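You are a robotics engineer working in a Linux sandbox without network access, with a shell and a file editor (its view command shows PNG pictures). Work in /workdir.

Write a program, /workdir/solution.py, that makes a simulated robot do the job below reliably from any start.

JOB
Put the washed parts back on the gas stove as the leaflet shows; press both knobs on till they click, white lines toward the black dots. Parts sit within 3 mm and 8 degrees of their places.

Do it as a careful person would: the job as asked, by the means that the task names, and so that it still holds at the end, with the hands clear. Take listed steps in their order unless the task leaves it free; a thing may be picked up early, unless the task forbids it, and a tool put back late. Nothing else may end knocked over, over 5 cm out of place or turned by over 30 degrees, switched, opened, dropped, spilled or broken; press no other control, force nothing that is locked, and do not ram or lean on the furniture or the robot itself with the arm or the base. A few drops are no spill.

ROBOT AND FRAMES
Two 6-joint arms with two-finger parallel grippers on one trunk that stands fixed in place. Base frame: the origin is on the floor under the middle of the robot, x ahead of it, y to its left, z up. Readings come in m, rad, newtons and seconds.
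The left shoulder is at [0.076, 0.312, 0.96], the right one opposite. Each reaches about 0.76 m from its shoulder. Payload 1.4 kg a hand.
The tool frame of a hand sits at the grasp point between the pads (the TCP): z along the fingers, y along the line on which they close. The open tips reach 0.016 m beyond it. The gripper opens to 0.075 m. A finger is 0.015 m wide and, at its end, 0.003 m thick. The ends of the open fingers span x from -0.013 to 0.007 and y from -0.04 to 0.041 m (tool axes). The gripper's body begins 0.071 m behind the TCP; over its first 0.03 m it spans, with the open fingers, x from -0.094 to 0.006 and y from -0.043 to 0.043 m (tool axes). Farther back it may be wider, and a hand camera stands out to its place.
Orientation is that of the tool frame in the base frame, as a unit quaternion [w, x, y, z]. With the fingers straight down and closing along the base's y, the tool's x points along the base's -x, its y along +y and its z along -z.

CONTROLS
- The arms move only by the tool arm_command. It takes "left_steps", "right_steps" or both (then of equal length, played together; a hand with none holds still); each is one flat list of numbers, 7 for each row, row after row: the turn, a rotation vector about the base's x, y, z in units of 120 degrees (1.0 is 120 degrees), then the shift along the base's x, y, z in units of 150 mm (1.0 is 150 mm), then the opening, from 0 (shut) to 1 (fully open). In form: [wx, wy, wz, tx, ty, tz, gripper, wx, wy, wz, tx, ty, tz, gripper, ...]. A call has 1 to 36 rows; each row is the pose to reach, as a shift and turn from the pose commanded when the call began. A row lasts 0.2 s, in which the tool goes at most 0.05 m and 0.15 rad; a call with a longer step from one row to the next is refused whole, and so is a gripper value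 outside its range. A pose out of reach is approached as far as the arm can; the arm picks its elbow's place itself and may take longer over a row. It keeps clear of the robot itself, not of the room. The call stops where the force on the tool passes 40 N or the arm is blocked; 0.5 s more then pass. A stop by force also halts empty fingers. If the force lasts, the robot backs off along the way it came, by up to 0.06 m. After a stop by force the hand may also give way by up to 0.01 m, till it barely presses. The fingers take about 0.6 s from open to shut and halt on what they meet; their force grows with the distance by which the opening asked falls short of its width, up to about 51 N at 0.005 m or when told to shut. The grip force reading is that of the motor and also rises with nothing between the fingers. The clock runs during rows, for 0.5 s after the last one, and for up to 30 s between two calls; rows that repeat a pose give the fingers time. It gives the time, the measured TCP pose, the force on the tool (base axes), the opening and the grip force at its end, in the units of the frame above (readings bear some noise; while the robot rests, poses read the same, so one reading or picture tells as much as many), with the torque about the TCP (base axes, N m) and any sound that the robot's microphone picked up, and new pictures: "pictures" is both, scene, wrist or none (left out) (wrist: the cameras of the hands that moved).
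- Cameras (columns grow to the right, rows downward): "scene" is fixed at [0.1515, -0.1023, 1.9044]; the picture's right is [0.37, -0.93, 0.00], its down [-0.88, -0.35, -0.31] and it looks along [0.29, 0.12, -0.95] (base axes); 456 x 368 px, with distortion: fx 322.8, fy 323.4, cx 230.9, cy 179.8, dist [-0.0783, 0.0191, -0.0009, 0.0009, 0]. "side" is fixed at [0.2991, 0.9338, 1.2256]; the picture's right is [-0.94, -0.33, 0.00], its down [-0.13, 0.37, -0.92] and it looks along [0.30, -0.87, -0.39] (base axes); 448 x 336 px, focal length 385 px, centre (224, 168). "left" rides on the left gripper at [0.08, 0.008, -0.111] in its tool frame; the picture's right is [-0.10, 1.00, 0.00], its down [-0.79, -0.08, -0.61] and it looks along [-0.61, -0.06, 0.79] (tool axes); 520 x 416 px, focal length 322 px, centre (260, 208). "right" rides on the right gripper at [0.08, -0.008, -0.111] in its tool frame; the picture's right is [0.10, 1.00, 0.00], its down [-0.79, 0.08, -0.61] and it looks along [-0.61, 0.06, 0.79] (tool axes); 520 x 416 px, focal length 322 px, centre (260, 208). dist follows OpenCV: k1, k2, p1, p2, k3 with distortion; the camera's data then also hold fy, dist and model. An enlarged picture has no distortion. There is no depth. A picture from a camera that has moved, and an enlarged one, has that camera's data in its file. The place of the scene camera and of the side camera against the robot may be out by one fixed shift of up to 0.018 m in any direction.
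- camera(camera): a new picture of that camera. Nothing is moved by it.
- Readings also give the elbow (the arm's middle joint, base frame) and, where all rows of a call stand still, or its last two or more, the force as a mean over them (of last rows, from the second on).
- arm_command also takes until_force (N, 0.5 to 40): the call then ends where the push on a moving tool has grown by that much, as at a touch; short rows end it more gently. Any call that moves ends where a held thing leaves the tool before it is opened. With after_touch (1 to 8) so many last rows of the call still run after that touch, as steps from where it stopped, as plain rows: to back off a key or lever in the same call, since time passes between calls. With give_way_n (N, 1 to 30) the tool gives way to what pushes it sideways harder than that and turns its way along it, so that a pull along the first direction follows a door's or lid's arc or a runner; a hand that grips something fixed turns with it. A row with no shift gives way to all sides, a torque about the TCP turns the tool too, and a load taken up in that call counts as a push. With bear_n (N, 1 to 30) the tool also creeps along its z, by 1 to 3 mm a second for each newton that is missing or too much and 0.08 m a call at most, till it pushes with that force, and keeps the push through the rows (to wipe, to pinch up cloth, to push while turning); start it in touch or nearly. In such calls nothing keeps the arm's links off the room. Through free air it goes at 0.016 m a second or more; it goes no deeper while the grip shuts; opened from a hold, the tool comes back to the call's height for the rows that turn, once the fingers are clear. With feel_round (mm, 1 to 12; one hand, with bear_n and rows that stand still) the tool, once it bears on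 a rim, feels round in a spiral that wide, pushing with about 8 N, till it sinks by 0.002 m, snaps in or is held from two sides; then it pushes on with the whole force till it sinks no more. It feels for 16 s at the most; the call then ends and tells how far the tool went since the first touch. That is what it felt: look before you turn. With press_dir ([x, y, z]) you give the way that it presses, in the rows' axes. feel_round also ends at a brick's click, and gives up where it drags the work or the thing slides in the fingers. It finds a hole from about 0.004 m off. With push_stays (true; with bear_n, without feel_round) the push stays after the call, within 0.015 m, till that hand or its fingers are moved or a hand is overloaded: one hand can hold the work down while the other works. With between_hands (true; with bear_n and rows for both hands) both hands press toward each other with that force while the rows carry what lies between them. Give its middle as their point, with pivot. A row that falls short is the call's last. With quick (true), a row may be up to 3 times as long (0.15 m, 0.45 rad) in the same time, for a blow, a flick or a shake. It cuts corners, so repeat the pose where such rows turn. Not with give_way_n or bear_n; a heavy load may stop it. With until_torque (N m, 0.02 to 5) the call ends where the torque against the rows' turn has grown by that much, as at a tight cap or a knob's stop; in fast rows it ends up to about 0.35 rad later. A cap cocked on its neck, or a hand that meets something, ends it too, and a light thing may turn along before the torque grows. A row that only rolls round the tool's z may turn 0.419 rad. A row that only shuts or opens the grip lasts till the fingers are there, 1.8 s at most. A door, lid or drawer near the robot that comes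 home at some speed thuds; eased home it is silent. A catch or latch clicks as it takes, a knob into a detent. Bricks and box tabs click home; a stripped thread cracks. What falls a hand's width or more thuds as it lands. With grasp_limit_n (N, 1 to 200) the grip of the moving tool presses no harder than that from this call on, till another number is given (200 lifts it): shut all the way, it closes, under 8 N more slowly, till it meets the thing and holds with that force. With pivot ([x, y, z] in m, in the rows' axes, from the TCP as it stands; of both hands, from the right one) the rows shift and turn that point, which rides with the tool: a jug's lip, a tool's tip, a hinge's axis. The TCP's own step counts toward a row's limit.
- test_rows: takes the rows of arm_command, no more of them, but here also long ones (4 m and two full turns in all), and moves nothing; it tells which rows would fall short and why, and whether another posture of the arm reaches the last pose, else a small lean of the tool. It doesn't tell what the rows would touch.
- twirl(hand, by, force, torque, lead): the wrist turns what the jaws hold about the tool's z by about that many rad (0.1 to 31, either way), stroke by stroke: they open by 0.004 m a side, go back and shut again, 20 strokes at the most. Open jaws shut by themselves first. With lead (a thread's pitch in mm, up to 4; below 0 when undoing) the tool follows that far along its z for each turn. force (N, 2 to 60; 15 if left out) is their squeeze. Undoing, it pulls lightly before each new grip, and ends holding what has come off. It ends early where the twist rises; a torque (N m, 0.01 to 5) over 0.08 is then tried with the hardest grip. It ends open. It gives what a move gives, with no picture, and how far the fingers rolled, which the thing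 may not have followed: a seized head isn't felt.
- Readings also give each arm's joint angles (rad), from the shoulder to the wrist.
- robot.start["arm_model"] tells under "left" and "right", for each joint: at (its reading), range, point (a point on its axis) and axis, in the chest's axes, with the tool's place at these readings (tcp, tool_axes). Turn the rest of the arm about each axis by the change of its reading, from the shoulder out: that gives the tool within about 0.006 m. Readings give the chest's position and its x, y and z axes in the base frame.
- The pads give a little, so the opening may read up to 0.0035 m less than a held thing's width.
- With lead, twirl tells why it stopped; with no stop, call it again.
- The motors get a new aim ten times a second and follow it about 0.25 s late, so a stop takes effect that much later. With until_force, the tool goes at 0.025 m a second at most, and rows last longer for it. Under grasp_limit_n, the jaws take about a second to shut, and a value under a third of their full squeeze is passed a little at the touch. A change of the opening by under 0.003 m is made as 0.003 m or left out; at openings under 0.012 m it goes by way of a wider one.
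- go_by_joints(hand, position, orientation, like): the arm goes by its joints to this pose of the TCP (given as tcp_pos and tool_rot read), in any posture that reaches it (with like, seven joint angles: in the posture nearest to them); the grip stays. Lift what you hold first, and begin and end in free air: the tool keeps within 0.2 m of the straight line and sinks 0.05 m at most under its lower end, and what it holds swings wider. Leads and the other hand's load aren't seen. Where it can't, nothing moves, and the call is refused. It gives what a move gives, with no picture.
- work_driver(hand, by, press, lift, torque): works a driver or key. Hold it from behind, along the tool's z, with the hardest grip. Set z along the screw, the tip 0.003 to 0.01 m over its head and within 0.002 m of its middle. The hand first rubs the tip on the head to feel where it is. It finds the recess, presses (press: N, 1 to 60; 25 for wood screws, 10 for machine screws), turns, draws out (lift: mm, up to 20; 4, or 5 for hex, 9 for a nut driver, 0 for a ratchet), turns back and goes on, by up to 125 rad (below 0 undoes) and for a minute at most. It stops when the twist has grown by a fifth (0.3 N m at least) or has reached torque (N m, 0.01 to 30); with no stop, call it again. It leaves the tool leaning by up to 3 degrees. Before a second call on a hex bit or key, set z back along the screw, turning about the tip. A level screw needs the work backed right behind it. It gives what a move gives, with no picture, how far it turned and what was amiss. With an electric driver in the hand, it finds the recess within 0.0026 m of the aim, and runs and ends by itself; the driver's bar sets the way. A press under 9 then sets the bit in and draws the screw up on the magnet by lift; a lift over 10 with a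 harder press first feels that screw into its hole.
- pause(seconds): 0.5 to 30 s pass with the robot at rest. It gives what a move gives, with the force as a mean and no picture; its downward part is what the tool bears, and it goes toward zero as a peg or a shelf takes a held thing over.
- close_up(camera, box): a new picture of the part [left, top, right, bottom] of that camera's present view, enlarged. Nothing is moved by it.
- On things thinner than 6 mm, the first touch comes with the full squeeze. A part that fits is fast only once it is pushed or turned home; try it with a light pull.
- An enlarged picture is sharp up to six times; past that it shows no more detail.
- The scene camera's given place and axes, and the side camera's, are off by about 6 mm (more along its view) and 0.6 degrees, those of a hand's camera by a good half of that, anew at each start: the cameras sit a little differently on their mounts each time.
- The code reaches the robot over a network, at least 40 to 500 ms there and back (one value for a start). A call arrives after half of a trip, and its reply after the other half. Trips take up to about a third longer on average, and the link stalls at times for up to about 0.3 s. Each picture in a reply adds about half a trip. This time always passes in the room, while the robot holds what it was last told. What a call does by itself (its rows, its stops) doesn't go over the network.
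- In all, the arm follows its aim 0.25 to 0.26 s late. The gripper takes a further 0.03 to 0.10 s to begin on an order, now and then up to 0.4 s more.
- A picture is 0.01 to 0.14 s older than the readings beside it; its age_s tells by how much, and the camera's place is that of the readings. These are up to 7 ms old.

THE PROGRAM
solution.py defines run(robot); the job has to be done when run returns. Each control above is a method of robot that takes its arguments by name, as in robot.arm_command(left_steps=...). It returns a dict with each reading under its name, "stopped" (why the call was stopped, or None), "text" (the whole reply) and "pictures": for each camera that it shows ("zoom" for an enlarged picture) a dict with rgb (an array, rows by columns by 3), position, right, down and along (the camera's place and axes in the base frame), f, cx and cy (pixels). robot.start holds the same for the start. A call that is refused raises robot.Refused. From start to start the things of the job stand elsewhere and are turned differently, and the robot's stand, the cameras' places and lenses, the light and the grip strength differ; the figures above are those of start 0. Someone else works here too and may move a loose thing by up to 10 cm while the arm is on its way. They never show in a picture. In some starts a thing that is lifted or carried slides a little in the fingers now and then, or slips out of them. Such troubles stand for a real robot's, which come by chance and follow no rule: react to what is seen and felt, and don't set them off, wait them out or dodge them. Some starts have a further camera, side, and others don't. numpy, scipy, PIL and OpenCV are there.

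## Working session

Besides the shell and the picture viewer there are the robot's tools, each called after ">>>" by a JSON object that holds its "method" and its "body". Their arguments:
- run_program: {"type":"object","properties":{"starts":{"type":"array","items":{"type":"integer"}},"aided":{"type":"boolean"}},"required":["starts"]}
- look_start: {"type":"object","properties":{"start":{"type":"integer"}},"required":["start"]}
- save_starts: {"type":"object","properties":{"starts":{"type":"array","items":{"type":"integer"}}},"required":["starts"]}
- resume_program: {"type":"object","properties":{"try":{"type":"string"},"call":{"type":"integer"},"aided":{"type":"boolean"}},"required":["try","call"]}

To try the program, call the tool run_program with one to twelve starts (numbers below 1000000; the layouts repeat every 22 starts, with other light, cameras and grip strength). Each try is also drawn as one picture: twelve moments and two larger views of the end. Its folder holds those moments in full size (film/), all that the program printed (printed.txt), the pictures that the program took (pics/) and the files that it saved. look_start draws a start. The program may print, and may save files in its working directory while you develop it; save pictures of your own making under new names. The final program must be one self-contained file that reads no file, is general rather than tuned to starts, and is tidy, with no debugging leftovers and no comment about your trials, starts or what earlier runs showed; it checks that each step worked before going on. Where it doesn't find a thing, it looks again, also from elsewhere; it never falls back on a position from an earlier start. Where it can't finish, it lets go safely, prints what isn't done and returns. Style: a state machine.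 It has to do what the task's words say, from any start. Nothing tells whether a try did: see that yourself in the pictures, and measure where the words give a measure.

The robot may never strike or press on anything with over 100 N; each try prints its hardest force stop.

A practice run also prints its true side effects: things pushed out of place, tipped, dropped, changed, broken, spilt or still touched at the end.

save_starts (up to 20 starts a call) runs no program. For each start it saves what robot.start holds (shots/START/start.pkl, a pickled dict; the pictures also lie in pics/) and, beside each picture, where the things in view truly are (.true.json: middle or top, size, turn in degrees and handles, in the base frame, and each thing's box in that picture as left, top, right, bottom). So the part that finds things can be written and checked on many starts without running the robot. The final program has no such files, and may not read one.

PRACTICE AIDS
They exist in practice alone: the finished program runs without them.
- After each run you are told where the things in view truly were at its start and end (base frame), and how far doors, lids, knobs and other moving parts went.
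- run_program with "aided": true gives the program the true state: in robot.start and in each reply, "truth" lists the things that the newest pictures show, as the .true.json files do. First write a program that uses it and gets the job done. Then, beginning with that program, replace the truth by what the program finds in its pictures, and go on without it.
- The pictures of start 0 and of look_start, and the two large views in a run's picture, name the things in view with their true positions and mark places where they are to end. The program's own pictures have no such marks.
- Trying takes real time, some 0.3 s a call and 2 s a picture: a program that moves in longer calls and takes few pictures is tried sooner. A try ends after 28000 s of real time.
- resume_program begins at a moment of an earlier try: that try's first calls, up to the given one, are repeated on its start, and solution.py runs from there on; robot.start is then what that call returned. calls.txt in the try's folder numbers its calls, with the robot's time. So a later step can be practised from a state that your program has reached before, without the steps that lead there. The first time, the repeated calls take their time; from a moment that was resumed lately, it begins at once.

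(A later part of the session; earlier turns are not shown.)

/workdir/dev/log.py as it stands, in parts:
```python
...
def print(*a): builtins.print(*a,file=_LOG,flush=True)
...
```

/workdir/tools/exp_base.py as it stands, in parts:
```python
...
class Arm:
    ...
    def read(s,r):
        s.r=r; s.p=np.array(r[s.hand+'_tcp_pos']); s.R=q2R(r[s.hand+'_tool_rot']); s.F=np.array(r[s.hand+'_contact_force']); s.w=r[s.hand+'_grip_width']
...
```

>>> {"method": "run_program", "body": {"starts": [0,2,3,5,6,8,13,15,16,17,18,19]}}

```text
start 0: the program ran to its end; ended at 726 s after 480 calls; force stops 0; side effects: none; picture: runs/015_start0/film.png
truly, at the start (base frame, m): large burner body middle [0.519, 0.428, 0.759], turned -44.0 degrees; large burner crown middle [0.43, -0.464, 0.76], turned 14.0 degrees; large burner cap middle [0.453, 0.25, 0.759], turned -91.0 degrees; pan support middle [0.727, 0.363, 0.775], turned 138.0 degrees; small burner body middle [0.552, -0.339, 0.771], turned 0.0 degrees; small burner crown middle [0.408, 0.148, 0.748], turned 69.0 degrees; small burner cap middle [0.543, -0.462, 0.759], turned -91.0 degrees; pan support middle [0.721, -0.421, 0.775], turned -72.0 degrees; gas knob middle [0.559, 0.298, 0.764], turned 149.0 degrees; gas knob middle [0.538, -0.529, 0.752], turned 161.0 degrees; stove parts board middle [0.58, -0.385, 0.75], turned -90.0 degrees
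truly, at the end (base frame, m): large burner body middle [0.613, 0.042, 0.808], turned -90.0 degrees; large burner crown middle [0.622, 0.042, 0.827], turned 3.0 degrees; large burner cap middle [0.622, 0.042, 0.836], turned -143.0 degrees; pan support middle [0.621, 0.042, 0.832], turned 90.0 degrees; small burner body middle [0.613, -0.141, 0.808], turned -91.0 degrees; small burner crown middle [0.622, -0.142, 0.827], turned 10.0 degrees; small burner cap middle [0.623, -0.142, 0.836], turned -20.0 degrees; pan support middle [0.622, -0.142, 0.832], turned -90.0 degrees; gas knob middle [0.499, 0.042, 0.824], turned -90.0 degrees; gas knob middle [0.499, -0.142, 0.824], turned -92.0 degrees
seated XXXXXXXXXX tries 1111112131 ret4 ret4 ret5 ret5 ret6 ret6 sur8

start 2: the program ran to its end; ended at 818 s after 442 calls; force stops 0; side effects: none; picture: runs/015_start2/film.png
truly, at the start (base frame, m): large burner body middle [0.547, 0.239, 0.771], turned 0.0 degrees; large burner crown middle [0.4, -0.489, 0.756], turned -179.0 degrees; large burner cap middle [0.461, 0.143, 0.759], turned -90.0 degrees; pan support middle [0.715, 0.258, 0.775], turned -60.0 degrees; small burner body middle [0.552, -0.439, 0.771], turned 0.0 degrees; small burner crown middle [0.414, 0.296, 0.757], turned 30.0 degrees; small burner cap middle [0.407, -0.566, 0.755], turned -66.0 degrees; pan support middle [0.726, -0.513, 0.775], turned 119.0 degrees; gas knob middle [0.536, 0.131, 0.764], turned -20.0 degrees; gas knob middle [0.512, -0.601, 0.759], turned -20.0 degrees; burner parts board middle [0.576, 0.193, 0.75], turned -90.0 degrees; stove parts board middle [0.58, -0.485, 0.75], turned -90.0 degrees
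truly, at the end (base frame, m): large burner body middle [0.612, -0.058, 0.808], turned -89.0 degrees; large burner crown middle [0.621, -0.057, 0.827], turned 159.0 degrees; large burner cap middle [0.621, -0.057, 0.836], turned -90.0 degrees; pan support middle [0.622, -0.059, 0.832], turned -90.0 degrees; small burner body middle [0.613, -0.241, 0.808], turned -90.0 degrees; small burner crown middle [0.622, -0.241, 0.827], turned 13.0 degrees; small burner cap middle [0.622, -0.241, 0.836], turned 84.0 degrees; pan support middle [0.622, -0.242, 0.832], turned 90.0 degrees; gas knob middle [0.499, -0.058, 0.824], turned -90.0 degrees; gas knob middle [0.499, -0.242, 0.824], turned -90.0 degrees
truly, parts that move: brown carton back bottom flap turns from 90 (shut) to 0 (open) degrees: 0 at the start, 0 to 0 on the way, 0 at the end; brown carton left bottom flap turns from 90 (shut) to 0 (open) degrees: 0 at the start, 0 to 0 on the way, 0 at the end; brown carton front bottom flap turns from 90 (shut) to 0 (open) degrees: 0 at the start, 0 to 0 on the way, 0 at the end; brown carton left wall turns from 90 (shut) to 0 (open) degrees: 2 at the start, 2 to 2 on the way, 2 at the end; brown carton right bottom flap turns from 90 (shut) to 0 (open) degrees: -0 at the start, -0 to -0 on the way, -0 at the end; brown carton back wall turns from 90 (shut) to 0 (open) degrees: 178 at the start, 178 to 178 on the way, 178 at the end
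seated XXXXXXXXXX tries 1111121112 ret0 ret9 ret9

start 3: the program ran to its end; ended at 714 s after 470 calls; force stops 0; side effects: none; picture: runs/015_start3/film.png
truly, at the start (base frame, m): large burner body middle [0.548, 0.284, 0.771], turned -1.0 degrees; large burner crown middle [0.429, -0.482, 0.76], turned -138.0 degrees; large burner cap middle [0.454, 0.159, 0.759], turned -90.0 degrees; pan support middle [0.701, 0.26, 0.775], turned 109.0 degrees; small burner body middle [0.552, -0.389, 0.771], turned 0.0 degrees; small burner crown middle [0.413, 0.305, 0.76], turned -19.0 degrees; small burner cap middle [0.419, -0.256, 0.747], turned 167.0 degrees; pan support middle [0.663, -0.435, 0.781], turned -90.0 degrees; gas knob middle [0.535, 0.176, 0.764], turned -21.0 degrees; gas knob middle [0.486, -0.356, 0.764], turned -123.0 degrees; gas stove middle [0.6, -0.1, 0.784], turned -90.0 degrees; burner parts board middle [0.576, 0.237, 0.75], turned -91.0 degrees
truly, at the end (base frame, m): large burner body middle [0.613, -0.007, 0.808], turned -91.0 degrees; large burner crown middle [0.622, -0.007, 0.827], turned -50.0 degrees; large burner cap middle [0.622, -0.007, 0.836], turned -88.0 degrees; pan support middle [0.622, -0.008, 0.832], turned 90.0 degrees; small burner body middle [0.612, -0.192, 0.808], turned -90.0 degrees; small burner crown middle [0.621, -0.192, 0.827], turned -89.0 degrees; small burner cap middle [0.622, -0.192, 0.836], turned -164.0 degrees; pan support middle [0.622, -0.192, 0.832], turned -90.0 degrees; gas knob middle [0.499, -0.008, 0.824], turned -90.0 degrees; gas knob middle [0.499, -0.192, 0.824], turned -89.0 degrees
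seated XXXXXXXXXX tries 1112111111 ret1 rec3 let3 sur3 ret4 ret4 ret5 ret5

start 5: the program ran to its end; ended at 746 s after 509 calls; force stops 0; side effects: none; picture: runs/015_start5/film.png
truly, at the start (base frame, m): large burner body middle [0.481, 0.254, 0.771], turned -60.0 degrees; large burner crown middle [0.399, -0.337, 0.756], turned 152.0 degrees; large burner cap middle [0.463, 0.153, 0.759], turned 83.0 degrees; pan support middle [0.71, 0.257, 0.775], turned -24.0 degrees; small burner body middle [0.544, -0.391, 0.771], turned -5.0 degrees; small burner crown middle [0.38, 0.273, 0.748], turned 34.0 degrees; small burner cap middle [0.397, -0.545, 0.75], turned 115.0 degrees; pan support middle [0.739, -0.471, 0.775], turned -176.0 degrees; gas knob middle [0.533, 0.167, 0.764], turned -17.0 degrees; gas knob middle [0.696, -0.334, 0.76], turned -7.0 degrees; gas stove middle [0.6, -0.1, 0.784], turned -90.0 degrees; stove parts board middle [0.568, -0.439, 0.75], turned -95.0 degrees; burner parts board middle [0.57, 0.231, 0.75], turned -87.0 degrees
truly, at the end (base frame, m): large burner body middle [0.613, -0.008, 0.808], turned -91.0 degrees; large burner crown middle [0.622, -0.008, 0.827], turned 118.0 degrees; large burner cap middle [0.623, -0.008, 0.836], turned 98.0 degrees; pan support middle [0.622, -0.008, 0.832], turned 0.0 degrees; small burner body middle [0.614, -0.193, 0.808], turned -90.0 degrees; small burner crown middle [0.624, -0.192, 0.827], turned 26.0 degrees; small burner cap middle [0.624, -0.192, 0.836], turned -123.0 degrees; pan support middle [0.623, -0.192, 0.832], turned -180.0 degrees; gas knob middle [0.5, -0.009, 0.824], turned -91.0 degrees; gas knob middle [0.501, -0.193, 0.824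], turned -90.0 degrees
truly, parts that move: brown carton back bottom flap turns from 90 (shut) to 0 (open) degrees: 0 at the start, 0 to 0 on the way, 0 at the end; brown carton left bottom flap turns from 90 (shut) to 0 (open) degrees: 0 at the start, 0 to 0 on the way, 0 at the end; brown carton front bottom flap turns from 90 (shut) to 0 (open) degrees: 0 at the start, 0 to 0 on the way, 0 at the end; brown carton right bottom flap turns from 90 (shut) to 0 (open) degrees: -0 at the start, -0 to -0 on the way, -0 at the end
seated XXXXXXXXXX tries 1111111112 ret4 ret4 ret5 ret5 ret9

start 6: the program ran to its end; ended at 687 s after 438 calls; force stops 0; side effects: none; picture: runs/015_start6/film.png
truly, at the start (base frame, m): large burner body middle [0.568, 0.481, 0.759], turned 166.0 degrees; large burner crown middle [0.526, -0.417, 0.76], turned -109.0 degrees; large burner cap middle [0.465, 0.285, 0.759], turned -90.0 degrees; pan support middle [0.693, 0.314, 0.775], turned 175.0 degrees; small burner body middle [0.533, -0.287, 0.771], turned 0.0 degrees; small burner crown middle [0.444, 0.392, 0.76], turned -123.0 degrees; small burner cap middle [0.432, -0.353, 0.759], turned 143.0 degrees; pan support middle [0.704, -0.377, 0.775], turned 101.0 degrees; gas knob middle [0.54, 0.273, 0.764], turned -20.0 degrees; gas knob middle [0.426, -0.455, 0.758], turned -171.0 degrees; stove parts board middle [0.561, -0.333, 0.75], turned -90.0 degrees; burner parts board middle [0.58, 0.335, 0.75], turned -90.0 degrees
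truly, at the end (base frame, m): large burner body middle [0.613, 0.091, 0.808], turned -90.0 degrees; large burner crown middle [0.622, 0.091, 0.827], turned -70.0 degrees; large burner cap middle [0.623, 0.091, 0.836], turned -155.0 degrees; pan support middle [0.621, 0.091, 0.832], turned 180.0 degrees; small burner body middle [0.613, -0.092, 0.808], turned -89.0 degrees; small burner crown middle [0.622, -0.091, 0.827], turned -119.0 degrees; small burner cap middle [0.623, -0.092, 0.836], turned 103.0 degrees; pan support middle [0.622, -0.091, 0.832], turned 90.0 degrees; gas knob middle [0.499, 0.092, 0.824], turned -91.0 degrees; gas knob middle [0.499, -0.092, 0.824], turned -89.0 degrees
seated XXXXXXXXXX tries 3111111111 ret5 ret5 ret5

start 8: the program ran to its end; ended at 801 s after 460 calls; force stops 0; side effects: none; picture: runs/015_start8/film.png
truly, at the start (base frame, m): large burner body middle [0.547, 0.417, 0.759], turned -74.0 degrees; large burner crown middle [0.436, -0.347, 0.76], turned 106.0 degrees; large burner cap middle [0.463, 0.299, 0.759], turned 98.0 degrees; pan support middle [0.714, 0.309, 0.775], turned 20.0 degrees; small burner body middle [0.552, -0.338, 0.771], turned 0.0 degrees; small burner crown middle [0.38, 0.305, 0.748], turned -83.0 degrees; small burner cap middle [0.438, -0.485, 0.759], turned -45.0 degrees; pan support middle [0.748, -0.427, 0.775], turned -21.0 degrees; gas knob middle [0.532, 0.285, 0.764], turned 167.0 degrees; gas knob middle [0.535, -0.516, 0.752], turned -89.0 degrees; stove parts board middle [0.58, -0.385, 0.75], turned -90.0 degrees; burner parts board middle [0.568, 0.28, 0.75], turned -94.0 degrees
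truly, at the end (base frame, m): large burner body middle [0.613, 0.042, 0.808], turned -90.0 degrees; large burner crown middle [0.621, 0.041, 0.827], turned -168.0 degrees; large burner cap middle [0.622, 0.041, 0.836], turned 123.0 degrees; pan support middle [0.621, 0.041, 0.832], turned 0.0 degrees; small burner body middle [0.613, -0.141, 0.808], turned -90.0 degrees; small burner crown middle [0.622, -0.141, 0.827], turned -144.0 degrees; small burner cap middle [0.623, -0.141, 0.836], turned -84.0 degrees; pan support middle [0.622, -0.142, 0.832], turned 0.0 degrees; gas knob middle [0.499, 0.042, 0.824], turned -91.0 degrees; gas knob middle [0.499, -0.142, 0.824], turned -89.0 degrees
seated XXXXXXXXXX tries 1113312111 sur4 ret5 rec6 let6 sur6 ret8 ret8

start 13: the program ran to its end; ended at 745 s after 444 calls; force stops 0; side effects: none; picture: runs/015_start13/film.png
truly, at the start (base frame, m): large burner body middle [0.554, 0.456, 0.759], turned 110.0 degrees; large burner crown middle [0.4, -0.179, 0.748], turned 149.0 degrees; large burner cap middle [0.461, 0.278, 0.759], turned -91.0 degrees; pan support middle [0.722, 0.35, 0.775], turned -41.0 degrees; small burner body middle [0.562, -0.326, 0.771], turned 4.0 degrees; small burner crown middle [0.435, 0.439, 0.757], turned -116.0 degrees; small burner cap middle [0.49, -0.486, 0.747], turned -11.0 degrees; pan support middle [0.745, -0.38, 0.775], turned -41.0 degrees; gas knob middle [0.532, 0.291, 0.764], turned -56.0 degrees; gas knob middle [0.483, -0.406, 0.764], turned 15.0 degrees; stove parts board middle [0.58, -0.335, 0.75], turned -90.0 degrees; burner parts board middle [0.577, 0.325, 0.75], turned -91.0 degrees
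truly, at the end (base frame, m): large burner body middle [0.613, 0.091, 0.808], turned -89.0 degrees; large burner crown middle [0.622, 0.091, 0.827], turned -163.0 degrees; large burner cap middle [0.623, 0.09, 0.836], turned -166.0 degrees; pan support middle [0.621, 0.092, 0.832], turned -1.0 degrees; small burner body middle [0.613, -0.093, 0.808], turned -89.0 degrees; small burner crown middle [0.622, -0.093, 0.827], turned 143.0 degrees; small burner cap middle [0.622, -0.093, 0.836], turned -36.0 degrees; pan support middle [0.622, -0.092, 0.832], turned 0.0 degrees; gas knob middle [0.499, 0.092, 0.824], turned -91.0 degrees; gas knob middle [0.499, -0.092, 0.824], turned -90.0 degrees
seated XXXXXXXXXX tries 2111211111 ret3 ret3 ret8

start 15: the program ran to its end; ended at 932 s after 490 calls; force stops 0; side effects: none; picture: runs/015_start15/film.png
truly, at the start (base frame, m): large burner body middle [0.554, 0.372, 0.759], turned -167.0 degrees; large burner crown middle [0.409, -0.298, 0.748], turned 177.0 degrees; large burner cap middle [0.516, 0.151, 0.759], turned 130.0 degrees; pan support middle [0.726, 0.284, 0.775], turned 43.0 degrees; small burner body middle [0.552, -0.388, 0.771], turned 0.0 degrees; small burner crown middle [0.432, 0.35, 0.754], turned -102.0 degrees; small burner cap middle [0.507, -0.499, 0.759], turned 158.0 degrees; pan support middle [0.699, -0.532, 0.775], turned 129.0 degrees; gas knob middle [0.532, 0.238, 0.764], turned 90.0 degrees; gas knob middle [0.398, -0.494, 0.758], turned 36.0 degrees; gas stove middle [0.6, -0.1, 0.784], turned -90.0 degrees; burner parts board middle [0.577, 0.233, 0.75], turned -88.0 degrees
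truly, at the end (base frame, m): large burner body middle [0.613, -0.009, 0.808], turned -89.0 degrees; large burner crown middle [0.622, -0.009, 0.827], turned 135.0 degrees; large burner cap middle [0.622, -0.008, 0.836], turned 119.0 degrees; pan support middle [0.621, -0.009, 0.832], turned 0.0 degrees; small burner body middle [0.612, -0.191, 0.808], turned -91.0 degrees; small burner crown middle [0.621, -0.191, 0.827], turned 171.0 degrees; small burner cap middle [0.622, -0.191, 0.836], turned -173.0 degrees; pan support middle [0.621, -0.191, 0.832], turned -180.0 degrees; gas knob middle [0.499, -0.008, 0.824], turned -90.0 degrees; gas knob middle [0.499, -0.192, 0.824], turned -90.0 degrees
seated XXXXXXXXXX tries 1212111311 ret1 ret1 ret4 sur7

start 16: the program ran to its end; ended at 586 s after 371 calls; force stops 0; side effects: none; picture: runs/015_start16/film.png
truly, at the start (base frame, m): large burner body middle [0.551, 0.34, 0.771], turned 2.0 degrees; large burner crown middle [0.48, -0.3, 0.76], turned 177.0 degrees; large burner cap middle [0.468, 0.241, 0.759], turned -88.0 degrees; pan support middle [0.718, 0.371, 0.775], turned 147.0 degrees; small burner body middle [0.552, -0.339, 0.771], turned 0.0 degrees; small burner crown middle [0.418, 0.106, 0.748], turned -14.0 degrees; small burner cap middle [0.399, -0.116, 0.747], turned -72.0 degrees; pan support middle [0.711, -0.412, 0.775], turned -170.0 degrees; gas knob middle [0.541, 0.257, 0.764], turned -141.0 degrees; gas knob middle [0.447, -0.382, 0.764], turned 40.0 degrees; stove parts board middle [0.58, -0.385, 0.75], turned -90.0 degrees
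truly, at the end (base frame, m): large burner body middle [0.613, 0.041, 0.808], turned -89.0 degrees; large burner crown middle [0.622, 0.041, 0.827], turned 170.0 degrees; large burner cap middle [0.623, 0.041, 0.836], turned -143.0 degrees; pan support middle [0.622, 0.041, 0.832], turned -180.0 degrees; small burner body middle [0.613, -0.141, 0.808], turned -90.0 degrees; small burner crown middle [0.622, -0.141, 0.827], turned 12.0 degrees; small burner cap middle [0.623, -0.141, 0.836], turned -30.0 degrees; pan support middle [0.622, -0.143, 0.832], turned 180.0 degrees; gas knob middle [0.499, 0.042, 0.824], turned -90.0 degrees; gas knob middle [0.499, -0.142, 0.824], turned -90.0 degrees
truly, parts that move: brown carton left bottom flap turns from 90 (shut) to 0 (open) degrees: 0 at the start, 0 to 0 on the way, 0 at the end; brown carton front bottom flap turns from 90 (shut) to 0 (open) degrees: 0 at the start, 0 to 0 on the way, 0 at the end; brown carton back bottom flap turns from 90 (shut) to 0 (open) degrees: 0 at the start, 0 to 0 on the way, 0 at the end
seated XXXXXXXXXX tries 1111111111 ret4 ret4

start 17: the program ran to its end; ended at 717 s after 511 calls; force stops 0; side effects: none; picture: runs/015_start17/film.png
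truly, at the start (base frame, m): large burner body middle [0.532, 0.425, 0.759], turned 100.0 degrees; large burner crown middle [0.405, -0.367, 0.757], turned 176.0 degrees; large burner cap middle [0.464, 0.237, 0.759], turned -86.0 degrees; pan support middle [0.658, 0.3, 0.781], turned -86.0 degrees; small burner body middle [0.552, -0.338, 0.771], turned 0.0 degrees; small burner crown middle [0.415, 0.105, 0.748], turned -73.0 degrees; small burner cap middle [0.416, -0.211, 0.747], turned 77.0 degrees; pan support middle [0.7, -0.424, 0.775], turned -163.0 degrees; gas knob middle [0.54, 0.23, 0.764], turned -16.0 degrees; gas knob middle [0.473, -0.436, 0.764], turned 37.0 degrees; stove parts board middle [0.58, -0.385, 0.75], turned -90.0 degrees
truly, at the end (base frame, m): large burner body middle [0.613, 0.042, 0.808], turned -90.0 degrees; large burner crown middle [0.621, 0.043, 0.827], turned -70.0 degrees; large burner cap middle [0.622, 0.044, 0.836], turned -96.0 degrees; pan support middle [0.62, 0.043, 0.832], turned -90.0 degrees; small burner body middle [0.612, -0.141, 0.808], turned -90.0 degrees; small burner crown middle [0.621, -0.141, 0.827], turned -86.0 degrees; small burner cap middle [0.621, -0.142, 0.836], turned 123.0 degrees; pan support middle [0.621, -0.142, 0.832], turned -179.0 degrees; gas knob middle [0.499, 0.042, 0.824], turned -91.0 degrees; gas knob middle [0.499, -0.142, 0.824], turned -90.0 degrees
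seated XXXXXXXXXX tries 2111211112 ret9 ret9 ret9 ret9 ret9 ret9 ret9 ret9

start 18: the program ran to its end; ended at 709 s after 397 calls; force stops 0; side effects: none; picture: runs/015_start18/film.png
truly, at the start (base frame, m): large burner body middle [0.575, 0.407, 0.759], turned 167.0 degrees; large burner crown middle [0.465, -0.38, 0.76], turned -90.0 degrees; large burner cap middle [0.456, 0.194, 0.759], turned -166.0 degrees; pan support middle [0.725, 0.294, 0.775], turned -30.0 degrees; small burner body middle [0.552, -0.388, 0.771], turned 0.0 degrees; small burner crown middle [0.419, 0.083, 0.748], turned 4.0 degrees; small burner cap middle [0.461, -0.516, 0.759], turned 1.0 degrees; pan support middle [0.695, -0.471, 0.775], turned -117.0 degrees; gas knob middle [0.553, 0.251, 0.764], turned -17.0 degrees; gas knob middle [0.389, -0.415, 0.752], turned 36.0 degrees; gas stove middle [0.6, -0.1, 0.784], turned -90.0 degrees; burner parts board middle [0.574, 0.256, 0.75], turned -93.0 degrees
truly, at the end (base frame, m): large burner body middle [0.613, -0.007, 0.808], turned -91.0 degrees; large burner crown middle [0.622, -0.007, 0.827], turned -97.0 degrees; large burner cap middle [0.622, -0.007, 0.836], turned 175.0 degrees; pan support middle [0.622, -0.008, 0.832], turned 0.0 degrees; small burner body middle [0.613, -0.192, 0.808], turned -90.0 degrees; small burner crown middle [0.622, -0.191, 0.827], turned -13.0 degrees; small burner cap middle [0.623, -0.191, 0.836], turned 41.0 degrees; pan support middle [0.622, -0.192, 0.832], turned -90.0 degrees; gas knob middle [0.499, -0.008, 0.824], turned -91.0 degrees; gas knob middle [0.499, -0.192, 0.824], turned -90.0 degrees
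seated XXXXXXXXXX tries 2111111111 ret8

start 19: the program ran to its end; ended at 1044 s after 538 calls; force stops 0; side effects: none; picture: runs/015_start19/film.png
truly, at the start (base frame, m): large burner body middle [0.46, 0.346, 0.759], turned -178.0 degrees; large burner crown middle [0.441, -0.624, 0.748], turned 81.0 degrees; large burner cap middle [0.465, 0.135, 0.759], turned -90.0 degrees; pan support middle [0.691, 0.148, 0.775], turned 0.0 degrees; small burner body middle [0.536, -0.509, 0.771], turned 4.0 degrees; small burner crown middle [0.574, 0.33, 0.748], turned -44.0 degrees; small burner cap middle [0.534, -0.637, 0.747], turned -99.0 degrees; pan support middle [0.682, -0.509, 0.781], turned -105.0 degrees; gas knob middle [0.54, 0.135, 0.764], turned 109.0 degrees; gas knob middle [0.428, -0.51, 0.764], turned 132.0 degrees; stove parts board middle [0.58, -0.485, 0.75], turned -90.0 degrees; burner parts board middle [0.58, 0.185, 0.75], turned -90.0 degrees
truly, at the end (base frame, m): large burner body middle [0.612, -0.058, 0.808], turned -90.0 degrees; large burner crown middle [0.62, -0.058, 0.827], turned 168.0 degrees; large burner cap middle [0.62, -0.058, 0.836], turned -104.0 degrees; pan support middle [0.622, -0.059, 0.832], turned 0.0 degrees; small burner body middle [0.612, -0.242, 0.808], turned -91.0 degrees; small burner crown middle [0.621, -0.242, 0.827], turned -39.0 degrees; small burner cap middle [0.621, -0.241, 0.836], turned -54.0 degrees; pan support middle [0.621, -0.242, 0.832], turned -90.0 degrees; gas knob middle [0.499, -0.058, 0.824], turned -91.0 degrees; gas knob middle [0.499, -0.242, 0.824], turned -90.0 degrees
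seated XXXXXXXXXX tries 4112111121 ret0 rec0 let0 sur0 ret4 ret4 ret5 ret5
```

```bash
cd /workdir && rm -rf /tmp/src_v3 && cp -r src /tmp/src_v3 && mkdir -p backup && cat src/*.py | grep -v '  #D$' > backup/v3_clean.py; for s in 0 2 3 5 6 8 13 15 16 17 18 19; do tail -1 runs/015_start$s/log.txt; done; awk '/== large burner cap/,/== pan support/' runs/015_start0/log.txt | cut -c1-170 | head -150
```

```text
wall 2316 waited 1590 cpu 275
wall 2328 waited 1695 cpu 224
wall 2179 waited 1514 cpu 266
wall 2402 waited 1732 cpu 250
wall 2025 waited 1408 cpu 235
wall 2415 waited 1616 cpu 303
wall 2250 waited 1511 cpu 250
wall 2684 waited 1962 cpu 287
wall 1878 waited 1188 cpu 226
wall 2224 waited 1534 cpu 254
wall 2180 waited 1431 cpu 246
wall 3061 waited 2188 cpu 389
== large burner cap of the left burner left t262
#140 look
  #142 look s0.76 m100 [2.8 2.2 -4.6 -12.0 13.8 -4.9] tilt1
  #142 drop -1.0
#142 approach g0 lean45 w74.7 F[-5 1 0] c1.3 tw0
  #144 approach s0.58 m56 [1.2 -4.1 -2.2 0.3 -0.5 0.0] tilt1
#144 take
      take [ 0.6 -0.4  0.8  0.1 -0.2 -0.2] lag [ 1.5  1.4 -0.5] F [-1. -1.  2.]
  #151 in hand s0.75 m79 [-1.3 0.5 1.0 0.3 -0.2 -0.0] tilt1
#151 carry g0 lean45 w57.5 F[1 -0 -6] 
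#152 align g0 lean45 w57.5 F[-7 4 -1] seat
  #153 in hand s0.74 m77 [0.4 -0.9 -0.6 -0.4 0.3 -0.1] tilt1
  #153 stove s0.62 m229 [0.1 -1.8 -0.5 -0.0 0.2 -0.2]
      seen [-1.8  5.3 21.3 -0.6  0.6  0. ] lag [ 1.9 -4.3 -1.4] F [-7.  4. -1.]
      sink [-1.4 -0.9  6.1 -0.2  0.7 -0.5] lag [ 3.2 -3.6 -1.8] F [-9.  5. -1.]
      sink [ 1.3 -2.   2.5  0.1 -0.4 -0.1] lag [ 1.8 -1.6 -1.9] F [-3.  2.  2.]
      sink [ 0.4 -0.5 -0.5  0.1 -0.1 -0.1] lag [ 1.5 -1.1 -0.4] F [-9.  5. -2.]
      sink [ 0.7 -0.3  0.1  0.1 -0.2  0.1] lag [ 0.8 -0.8 -1. ] F [ 3. -1. -1.]
      sink [ 0.3 -0.  -0.8  0.   0.1  0.1] lag [ 0.5 -0.8 -0.1] F [-3.  1. -1.]
#158 align g0 lean45 w57.5 F[-3 1 -1] seat
  #159 in hand s0.76 m81 [0.0 -0.3 0.0 0.0 -0.2 -0.0] tilt0
  #160 stove s0.60 m231 [0.4 1.8 0.6 0.0 -0.1 0.4]
      seen [ 0.5 -1.9  8.2  0.  -0.1 -0. ] lag [ 0.5 -0.8 -0.1] F [-3.  1. -1.]
      sink [-0.1 -0.4 -1.8  0.  -0.   0.1] lag [ 0.6 -0.4  0.4] F [12. -7. -0.]
#161 align g0 lean45 w57.5 F[12 -7 -0] seat
  #162 in hand s0.76 m81 [0.3 0.1 0.0 0.1 -0.1 0.0] tilt0
  #163 stove s0.56 m203 [1.2 0.5 0.3 -0.1 -0.4 0.1]
      seen [-0.3 -0.7  7.7  0.1  0.  -0. ] lag [ 0.6 -0.4  0.4] F [12. -7. -0.]
#163 insert
      down [ 0.8 -0.2  6.1 -0.1 -0.2  0.1] lag [-0.3 -0.2 -3.5] F [ 2. -2.  1.]
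      down [ 4.5 -2.1  4.6 -0.5 -1.1 -0.1] lag [-4.1  1.8 -7.3] F [-1.  1.  4.]
      wiggle [ 4.8 -2.   5.2 -1.2 -2.  -0.2] lag [-7.5  4.  -7.6] F [-2.  2. -0.]
#166 confirm
  #167 in hand s0.80 m89 [-0.6 0.2 0.5 -0.0 0.0 -0.0] tilt2
  #167 gap 7.1 [4.7 -2.2 5.9 -1.2 -2.0 -0.2]
#167 retry
#168 align g0 lean45 w57.5 F[-1 1 -4] seat
  #169 in hand s0.78 m84 [0.1 -0.0 -0.2 0.1 0.0 0.1] tilt2
  #169 stove s0.58 m212 [0.1 0.9 1.1 0.0 0.1 0.2]
      seen [ 3.1 -1.3 12.5 -1.1 -1.4 -0. ] lag [ 0.1 -0.8  3.4] F [-1.  1. -4.]
      sink [ 0.7 -1.   6.8 -0.5 -0.5 -0. ] lag [-0.7  0.3 -2.2] F [-8.  4. -1.]
      sink [-0.1 -0.   2.6 -0.   0.2  0.1] lag [-0.6  0.3 -2.2] F [-0. -1.  1.]
      sink [-0.9 -0.7  1.8 -0.1  0.2  0.1] lag [ 0.2  1.  -3. ] F [-0.  0.  1.]
      sink [-0.6  0.7 -1.5  0.1  0.5  0. ] lag [ 0.9  0.3 -0.8] F [-5.  2.  0.]
      sink [-0.3  0.8 -2.5  0.2  0.1 -0.1] lag [ 1.3 -0.4  0.3] F [ 7. -4.  0.]
      sink [-0.2 -0.1 -1.8  0.2  0.  -0.1] lag [ 1.5 -0.3  2.1] F [ 8. -4. -1.]
#175 align g0 lean45 w57.5 F[8 -4 -1] seat
  #176 in hand s0.78 m84 [0.1 -0.3 -0.2 -0.1 -0.0 0.0] tilt0
  #177 stove s0.58 m213 [-0.7 -1.0 0.2 0.1 -0.1 -0.1]
      seen [0.5 0.5 7.2 0.1 0.1 0. ] lag [ 1.5 -0.3  2.1] F [ 8. -4. -1.]
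#177 insert
      down [ 1.  -0.4  5.5 -0.2 -0.3 -0.1] lag [ 0.4  0.1 -1.6] F [ 2. -1.  1.]
      down [ 4.1 -2.   4.4 -0.5 -1.1 -0. ] lag [-2.8  1.7 -5.9] F [-0.  0.  4.]
      wiggle [ 3.4 -1.7  4.9 -0.9 -2.1 -0.1] lag [-5.2  3.5 -6.1] F [ 2. -2. -0.]
#180 confirm
  #181 in hand s0.79 m88 [-0.1 0.6 -0.1 -0.0 0.0 -0.0] tilt2
  #181 gap 6.3 [5.0 -1.7 5.1 -0.9 -2.1 -0.1]
#181 retry
#182 align g0 lean45 w57.5 F[1 -1 -3] seat
  #183 in hand s0.78 m85 [-0.1 -0.7 0.2 -0.0 0.1 -0.2] tilt1
  #183 stove s0.58 m195 [1.2 0.3 0.1 -0.1 0.0 0.1]
      seen [ 4.2 -2.5 13.8 -0.7 -1.3 -0. ] lag [ 0.7 -0.4  3.3] F [ 1. -1. -3.]
      sink [ 0.7 -1.5  5.3 -0.2 -0.1 -0.1] lag [-0.1  1.  -0.3] F [-12.   5.  -2.]
      sink [-1.1  0.3  1.6 -0.   0.4 -0.1] lag [1.1 0.8 0.2] F [ 4. -3.  0.]
      sink [-0.2  0.4  1.   0.2  0.1  0.2] lag [ 1.3  0.3 -0.2] F [-10.   6.  -0.]
#186 align g0 lean45 w57.5 F[-10 6 -0] seat
  #187 in hand s0.75 m79 [0.4 0.1 0.3 -0.1 -0.1 -0.0] tilt0
  #188 stove s0.60 m225 [-0.6 0.1 -0.9 0.1 0.1 0.1]
      seen [ 0.7  0.6 11.3  0.  -0.1 -0. ] lag [ 1.3  0.3 -0.2] F [-10.   6.  -0.]
#188 insert
      down [ 1.2  0.3  8.5 -0.1 -0.2 -0.1] lag [-0.1 -0.  -2.8] F [0. 0. 2.]
      down [ 0.6 -0.9  3.7 -0.2 -0.5 -0.2] lag [ 0.6  1.3 -3.5] F [-1.  1.  2.]
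      down [ 2.   0.2 -0.  -0.5 -1.  -0.1] lag [-0.8  0.3 -4.7] F [-2.  1.  3.]
#191 confirm
  #192 in hand s0.70 m47 [2.9 -1.7 -1.1 0.1 -0.2 0.0] tilt1
  #192 gap -0.4 [3.9 -1.3 -1.1 -0.3 -1.3 -0.1]
#192 release
#195 check
  #196 stove s0.62 m266 [-1.2 -1.6 0.3 -0.1 -0.0 -0.4]
  #196 placed s0.68 m51 [1.5 -0.3 0.0 -0.3 -0.7 0.1] tilt1
#196 choose
== small burner cap of the right burner right t331
#197 look
  #199 look s0.79 m78 [-0.8 -2.4 -2.2 11.0 19.5 17.2] tilt0
  #199 drop 1.8
#199 approach g0 lean40 w75.0 F[-6 2 1] c0.5 tw0
  #201 approach s0.63 m50 [2.1 2.5 -0.2 -0.4 -0.5 0.0] tilt1
#201 take
      take [-0.1 -0.6 -0.6  0.1 -0.2  0.1] lag [-1.9 -1.2 -1.4] F [-5.  1.  2.]
  #210 in hand s0.64 m46 [0.1 -1.2 -0.5 -0.8 0.2 -0.0] tilt2
#210 carry g0 lean39 w42.0 F[8 -1 -3] 
#211 align g0 lean39 w42.0 F[-9 -2 -1] seat
  #212 in hand s0.70 m56 [-0.3 0.5 -0.0 0.2 0.1 0.0] tilt0
  #212 stove s0.70 m264 [1.2 -0.8 -0.6 -0.1 0.2 -0.3]
      seen [ 1.   3.4 21.7  0.1 -0.5 -0. ] lag [-2.1 -2.4 -1.3] F [-9. -2. -1.]
      sink [-1.1  1.   5.3 -0.  -0.   0.3] lag [-1.  -3.4 -0.4] F [-10.  -3.   1.]
      sink [-0.9  0.5  3.  -0.1  0.1  0.2] lag [-0.2 -3.9 -1.3] F [-4. -0.  1.]
      sink [-0.4 -0.8 -0.1 -0.1  0.1  0. ] lag [ 0.3 -3.  -0. ] F [8. 3. 0.]
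      sink [-0.9 -1.3 -0.4 -0.1  0.2  0. ] lag [ 1.2 -1.7  0.3] F [3. 1. 1.]
      sink [ 0.4 -0.3 -1.1 -0.1 -0.1  0. ] lag [ 0.8 -1.4  1. ] F [-7. -1. -1.]
#217 align g0 lean39 w42.0 F[-7 -1 -1] seat
  #218 in hand s0.75 m61 [-0.3 0.1 -0.1 0.2 0.1 0.0] tilt0
  #219 stove s0.64 m241 [-0.3 0.2 0.2 0.0 -0.1 0.1]
      seen [ 0.4 -0.4  8.3  0.1  0.1  0. ] lag [ 0.8 -1.4  1. ] F [-7. -1. -1.]
#219 insert
      down [ 2.   0.6  6.2  0.3 -0.5 -0.1] lag [-1.3 -2.1 -2.4] F [0. 0. 2.]
      down [ 6.1  2.4  5.2  0.5 -1.7  0. ] lag [-5.4 -4.  -6.8] F [2. 1. 6.]
      wiggle [ 6.5 -0.8  5.3  0.8 -2.5 -0.2] lag [-8.8 -3.4 -6.8] F [-8. -3.  2.]
#222 confirm
  #223 in hand s0.78 m63 [-0.8 -0.4 0.3 -0.3 -0.0 -0.0] tilt3
  #223 gap 6.9 [6.3 -0.9 5.9 0.5 -2.5 -0.2]
#223 retry
#224 align g0 lean40 w42.0 F[-2 -1 -4] seat
  #225 in hand s0.72 m58 [0.9 0.2 -0.5 -0.1 -0.1 -0.0] tilt3
  #225 stove s0.69 m249 [-0.2 1.9 0.5 -0.1 -0.0 0.0]
      seen [ 5.7 -0.6 13.4  0.5 -2.5 -0. ] lag [-0.2 -2.2  2.6] F [-2. -1. -4.]
      sink [ 0.3 -0.7  4.1 -0.  -0.9 -0.2] lag [-0.5 -1.5  0. ] F [-7. -2. -3.]
      sink [ 0.  -0.4  1.7 -0.1  0.1 -0.1] lag [-0.6 -1.  -0.1] F [-9. -3. -1.]
      sink [ 0.6  0.2  1.4 -0.2  0.1  0. ] lag [-1.2 -1.2 -0.8] F [-8. -3. -1.]
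      sink [ 0.4 -0.1  0.9 -0.2  0.2  0. ] lag [-1.7 -1.1 -1.2] F [ 1. -1.  2.]
#229 align g0 lean39 w42.0 F[1 -1 2] seat
  #230 in hand s0.66 m49 [-0.1 -0.2 0.1 0.2 0.1 -0.0] tilt0
  #231 stove s0.63 m217 [-0.2 0.7 -0.9 -0.1 0.1 -0.1]
      seen [ 0.6 -1.1 11.1  0.1  0.3  0. ] lag [-1.7 -1.1 -1.2] F [ 1. -1.  2.]
      sink [-0.6 -0.5 -2.2  0.   0.   0.1] lag [-1.  -0.5  1.6] F [6. 2. 1.]
      sink [ 0.8  0.6  0.9  0.2 -0.2  0.1] lag [-1.8 -1.2  0.7] F [-12.  -4.  -0.]
      sink [-1.5  0.2 -1.6 -0.   0.3 -0.2] lag [-0.3 -1.2  2.7] F [8. 2. 0.]
      sink [ 0.2 -0.1 -0.1  0.2 -0.1 -0.2] lag [-0.5 -1.   1.2] F [ 3.  2. -1.]
#235 align g0 lean40 w42.0 F[3 2 -1] seat
  #236 in hand s0.74 m60 [-0.1 0.2 0.3 0.1 -0.6 -0.0] tilt1
  #237 stove s0.62 m217 [0.2 -0.7 0.4 -0.0 -0.1 -0.0]
      seen [-0.1  0.6  9.4  0.3 -0.6 -0. ] lag [-0.5 -1.   1.2] F [ 3.  2. -1.]
#237 insert
      down [ 0.4  0.7  6.3  0.3 -0.5  0.1] lag [-1.  -1.7 -1.2] F [-8. -3.  1.]
      down [ 5.3  1.   5.3  0.5 -1.4 -0.1] lag [-6.  -2.1 -5.7] F [-11.  -4.   4.]
      wiggle [ 5.8  1.   5.8  0.4 -2.1 -0. ] lag [-9.5 -3.3 -6.1] F [8. 1. 5.]
#240 confirm
  #241 in hand s0.77 m63 [-0.4 0.2 -0.1 0.5 -0.0 0.0] tilt2
  #241 gap 6.8 [7.2 1.5 5.9 0.9 -2.1 -0.0]
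#241 retry
#242 align g0 lean39 w42.0 F[-2 -0 -3] seat
  #243 in hand s0.71 m57 [0.7 -0.2 -0.2 -0.6 -0.0 -0.0] tilt2
  #243 stove s0.69 m240 [0.3 0.3 0.5 -0.0 -0.0 0.0]
      seen [ 8.1  2.7 12.7  0.3 -2.2 -0. ] lag [ 0.3 -1.4  3.7] F [-2. -0. -3.]
      sink [-0.1  1.3  3.2 -0.1 -0.4  0.2] lag [ 0.4 -2.7  1.8] F [ 9.  3. -1.]
      sink [ 0.5 -0.1  3.3 -0.1 -0.3 -0.1] lag [-0.2 -2.6 -0.2] F [-5. -3.  1.]
      sink [-0.1 -0.7  0.3  0.   0.2  0. ] lag [-0.1 -1.8  0.8] F [-9. -2.  1.]
      sink [ 0.3 -0.6  0.3  0.   0.2  0. ] lag [-0.3 -1.2  0.6] F [-7. -3. -1.]
      sink [-1.   0.  -0.3 -0.   0.3  0.2] lag [ 0.7 -1.2  1.1] F [ 2.  1. -0.]
      sink [ 0.7  1.5  0.6  0.2  0.1 -0. ] lag [ 0.  -2.7  0.2] F [-11.  -3.  -1.]
```

```bash
cd /workdir && cat > tools/ins.py <<'E'
"""usage: ins.py RUNPREFIX [kind]: every insertion at a seat"""
import sys,glob,re,numpy as np
rows=[]
for d in sorted(glob.glob(f'/workdir/runs/{sys.argv[1]}_start*'),key=lambda s:int(s.split('start')[-1])):
    st=d.split('start')[-1]; k=0
    L=open(d+'/log.txt').read().split('\n')
    for i,l in enumerate(L):
        if l.startswith('=='): w=l.split(); part=' '.join(w[1:w.index('of')]); arm=w[-2]; k=0
        if ' align ' in l: lean=int(re.search(r'lean(\d+)',l)[1]); where=l.split()[-1]; g=l.split()[2]
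        if l.endswith(' insert') and where=='seat':
            steps=[]; j=i+1
            vec=lambda s: np.array(re.search(r'\[(.*?)\]',s)[1].split(),float)
            seen=vec(L[i-1]) if 'seen' in L[i-1] else None
            while L[j].startswith('  '):
                if L[j].startswith('      '): steps.append((L[j].split()[0][0],vec(L[j])))
                j+=1
            rest=' '.join(L[j:j+22]); nxt=[x.split()[1] for x in L[j:j+22] if re.match(r'#\d+ \w+',x)]
            ok='retry' not in nxt[:3] or nxt[1]=='release'; gap=re.search(r'gap (\S+)',rest)
            rows.append((part,st,arm,k,lean,g,ok,steps,gap and gap[1],nxt[:3],L[i].split()[0])); k+=1
import collections
S=collections.defaultdict(lambda:[0,0,0])
for r in rows:
    s=S[r[0],min(r[3],3)]; s[0]+=1; s[1]+=r[6]; s[2]+=r[6] and any(a=='w' for a,_ in r[7])
for k in sorted(S): print(k,'tries %d ok %d (by wiggle %d)'%tuple(S[k]))
if len(sys.argv)>2:
    for r in rows:
        if sys.argv[2] in r[0] and (len(sys.argv)<4 or not r[6] or any(a=='w' for a,_ in r[7])): print(r[0][:1],r[1],r[10],r[2][0],r[3],r[4],r[5],'OK ' if r[6] else 'BAD',' '.join(f"{a}({v[0]:.1f},{v[1]:.1f},{v[2]:.1f})" for a,v in r[7]),'gap',r[8],r[9][1])
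E
python tools/ins.py 015 cap
```

```text
('gas knob', 0) tries 26 ok 19 (by wiggle 3)
('gas knob', 1) tries 6 ok 3 (by wiggle 1)
('gas knob', 2) tries 3 ok 2 (by wiggle 0)
('gas knob', 3) tries 4 ok 0 (by wiggle 0)
('large burner body', 0) tries 13 ok 11 (by wiggle 1)
('large burner body', 1) tries 1 ok 1 (by wiggle 0)
('large burner cap', 0) tries 12 ok 6 (by wiggle 1)
('large burner cap', 1) tries 6 ok 1 (by wiggle 0)
('large burner cap', 2) tries 5 ok 5 (by wiggle 1)
('large burner crown', 0) tries 12 ok 12 (by wiggle 1)
('pan support', 0) tries 24 ok 23 (by wiggle 0)
('pan support', 1) tries 1 ok 0 (by wiggle 0)
('pan support', 2) tries 1 ok 1 (by wiggle 0)
('small burner body', 0) tries 13 ok 11 (by wiggle 0)
('small burner body', 1) tries 2 ok 1 (by wiggle 0)
('small burner cap', 0) tries 12 ok 6 (by wiggle 0)
('small burner cap', 1) tries 6 ok 1 (by wiggle 0)
('small burner cap', 2) tries 5 ok 4 (by wiggle 1)
('small burner cap', 3) tries 1 ok 1 (by wiggle 0)
('small burner crown', 0) tries 12 ok 11 (by wiggle 0)
('small burner crown', 1) tries 1 ok 0 (by wiggle 0)
('small burner crown', 2) tries 1 ok 1 (by wiggle 0)
l 0 #163 l 0 45 g0 BAD d(0.8,-0.2,6.1) d(4.5,-2.1,4.6) w(4.8,-2.0,5.2) gap 7.1 retry
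l 0 #177 l 1 45 g0 BAD d(1.0,-0.4,5.5) d(4.1,-2.0,4.4) w(3.4,-1.7,4.9) gap 6.3 retry
l 0 #188 l 2 45 g0 OK  d(1.2,0.3,8.5) d(0.6,-0.9,3.7) d(2.0,0.2,-0.0) gap -0.4 release
s 0 #219 r 0 39 g0 BAD d(2.0,0.6,6.2) d(6.1,2.4,5.2) w(6.5,-0.8,5.3) gap 6.9 retry
s 0 #237 r 1 40 g0 BAD d(0.4,0.7,6.3) d(5.3,1.0,5.3) w(5.8,1.0,5.8) gap 6.8 retry
s 0 #260 r 2 39 g0 OK  d(2.5,0.9,6.2) d(2.7,1.8,4.5) w(1.8,-0.5,0.5) gap 3.1 release
l 2 #190 r 0 39 g0 OK  d(-1.6,-0.7,2.5) d(-1.2,-0.1,0.3) gap 1.1 release
s 2 #222 r 0 29 g1 OK  d(-0.3,-0.1,4.2) d(-0.3,0.2,-0.1) gap -0.1 release
l 3 #203 r 0 50 g0 BAD d(1.0,0.4,6.8) d(4.1,2.6,6.0) w(4.8,2.2,6.6) gap 7.2 retry
l 3 #215 r 1 50 g0 BAD d(2.0,1.7,7.0) d(3.7,2.2,5.4) w(3.4,1.5,5.9) gap 7.3 retry
l 3 #228 r 2 50 g0 OK  d(0.2,-0.2,5.9) d(0.8,-0.4,4.3) w(-0.3,0.8,4.2) d(-0.3,0.7,2.5) gap 2.6 release
s 3 #256 r 0 34 g0 BAD d(2.5,0.4,6.5) d(6.1,0.8,4.9) w(6.5,-0.1,5.6) gap 6.5 retry
s 3 #289 r 1 34 g0 BAD d(0.5,1.0,6.5) d(3.8,1.5,4.9) w(4.1,0.3,5.3) gap 6.0 retry
s 3 #301 r 2 34 g0 OK  d(-0.9,-1.0,3.2) d(-0.8,-0.9,0.9) d(0.9,-0.4,0.2) gap 0.2 release
l 5 #182 r 0 45 g0 BAD d(1.4,1.0,6.5) d(4.7,2.3,5.1) w(5.7,2.1,5.8) gap 7.3 retry
l 5 #205 r 1 45 g0 BAD d(2.9,1.4,6.4) d(4.2,2.6,5.5) w(4.5,1.2,5.7) gap 6.8 retry
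l 5 #218 r 2 45 g0 OK  d(0.0,0.2,5.0) d(0.7,0.1,0.1) gap 0.6 release
s 5 #243 r 0 35 g0 BAD d(2.9,0.8,5.8) d(5.6,1.3,4.8) w(5.8,0.7,5.3) gap 6.8 retry
s 5 #258 r 1 34 g0 BAD d(0.2,0.4,5.2) d(3.0,0.3,4.6) w(4.4,1.1,4.5) gap 6.2 retry
s 5 #278 r 2 34 g0 OK  d(0.8,0.1,7.0) d(0.6,-0.5,2.1) d(1.4,-0.1,-0.5) gap -0.3 release
l 6 #214 l 0 39 g0 OK  d(0.1,-0.2,6.1) d(-0.4,-0.3,0.8) d(0.8,-0.5,-0.3) gap -0.1 release
s 6 #242 r 0 40 g0 BAD d(-0.1,-0.3,7.0) d(3.7,0.9,4.9) w(5.1,1.0,5.7) gap 6.5 retry
s 6 #253 r 1 40 g0 BAD d(1.9,0.5,6.1) d(4.7,1.8,4.9) w(4.4,1.5,5.1) gap 6.1 retry
s 6 #274 r 2 40 g0 BAD d(1.4,0.0,7.8) d(2.9,0.5,5.1) w(3.6,1.5,5.6) gap 6.3 retry
s 6 #285 r 3 40 g0 OK  d(-0.7,-0.1,6.1) d(1.0,0.2,1.0) d(1.2,-0.0,-0.5) gap 0.1 release
l 8 #216 l 0 46 g0 OK  d(-1.4,0.1,2.3) d(-0.6,0.3,0.6) gap 1.1 release
s 8 #248 r 0 35 g0 BAD d(0.5,-0.1,6.5) d(2.7,0.6,5.1) w(5.6,0.8,5.1) gap 6.3 retry
s 8 #265 r 1 35 g0 OK  d(-0.8,-1.1,5.9) d(-0.9,-1.7,1.1) d(0.0,-0.7,0.9) d(0.1,-0.8,-0.2) gap -1.0 release
l 13 #241 l 0 39 g0 OK  d(0.7,-0.8,6.2) d(1.2,-0.0,4.5) w(0.2,-0.2,0.9) d(0.6,-0.3,0.4) gap 0.3 release
s 13 #269 r 0 40 g0 OK  d(-0.7,0.4,6.5) d(0.5,0.7,2.3) d(0.7,0.4,1.3) d(1.0,0.2,0.3) gap 1.3 release
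l 15 #266 l 0 51 g0 BAD d(0.9,-1.1,6.5) d(3.8,-2.0,4.9) w(3.5,-1.5,4.9) gap 6.5 retry
l 15 #285 l 1 51 g0 OK  d(0.2,0.6,4.6) d(0.9,0.4,3.2) d(0.7,0.6,1.9) gap 2.5 release
s 15 #315 r 0 30 g0 OK  d(-1.6,0.2,3.5) d(-0.4,0.3,2.8) d(0.1,0.3,-0.4) gap -0.7 release
l 16 #168 l 0 45 g0 BAD d(1.6,-0.6,6.1) d(5.0,-2.1,5.3) w(5.6,-1.6,5.6) gap 7.3 retry
l 16 #182 l 1 45 g0 BAD d(0.7,0.1,5.9) d(3.1,-1.3,4.5) w(3.5,-2.1,4.9) gap 6.4 retry
l 16 #194 l 2 45 g0 OK  d(-0.3,0.0,5.5) d(1.0,0.2,1.0) d(1.8,-0.1,0.4) gap 1.2 release
s 16 #220 r 0 39 g0 OK  d(-0.4,-0.7,5.5) d(0.4,-0.1,0.9) d(0.8,-0.1,0.4) gap 0.7 release
l 17 #187 r 0 56 g0 OK  d(0.6,-0.5,4.9) d(2.0,-0.9,-0.9) gap 2.5 release
s 17 #219 r 0 35 g0 OK  d(-1.4,-1.1,5.5) d(-1.2,-1.6,0.5) gap 0.7 release
l 18 #176 r 0 45 g0 OK  d(-0.9,0.5,3.2) d(-0.5,0.7,0.9) d(0.4,1.5,0.7) gap 0.8 release
s 18 #209 r 0 35 g0 OK  d(0.4,-0.6,6.0) d(-0.0,-0.5,1.7) d(0.5,-0.0,0.1) gap 0.7 release
l 19 #276 r 0 45 g1 BAD d(1.8,1.4,6.4) d(4.4,3.0,5.3) d(7.7,4.3,4.3) w(8.8,2.6,4.7) gap 7.5 retry
l 19 #292 r 1 44 g1 BAD d(0.4,-0.4,8.1) d(2.7,0.4,5.5) w(3.0,1.7,5.6) gap 6.7 retry
l 19 #307 r 2 44 g1 OK  d(-0.8,-0.3,3.3) d(-0.5,-0.5,-0.3) gap 1.1 release
s 19 #335 r 0 34 g0 BAD d(2.4,0.4,6.1) d(4.5,0.2,4.8) w(5.1,-0.1,5.1) gap 6.2 retry
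s 19 #350 r 1 34 g0 BAD d(0.6,-0.4,7.3) d(3.9,0.1,5.1) w(5.0,-0.2,5.4) gap 6.6 retry
s 19 #364 r 2 34 g0 OK  d(0.2,0.7,5.5) d(-0.4,0.2,-0.1) gap -0.3 release
```

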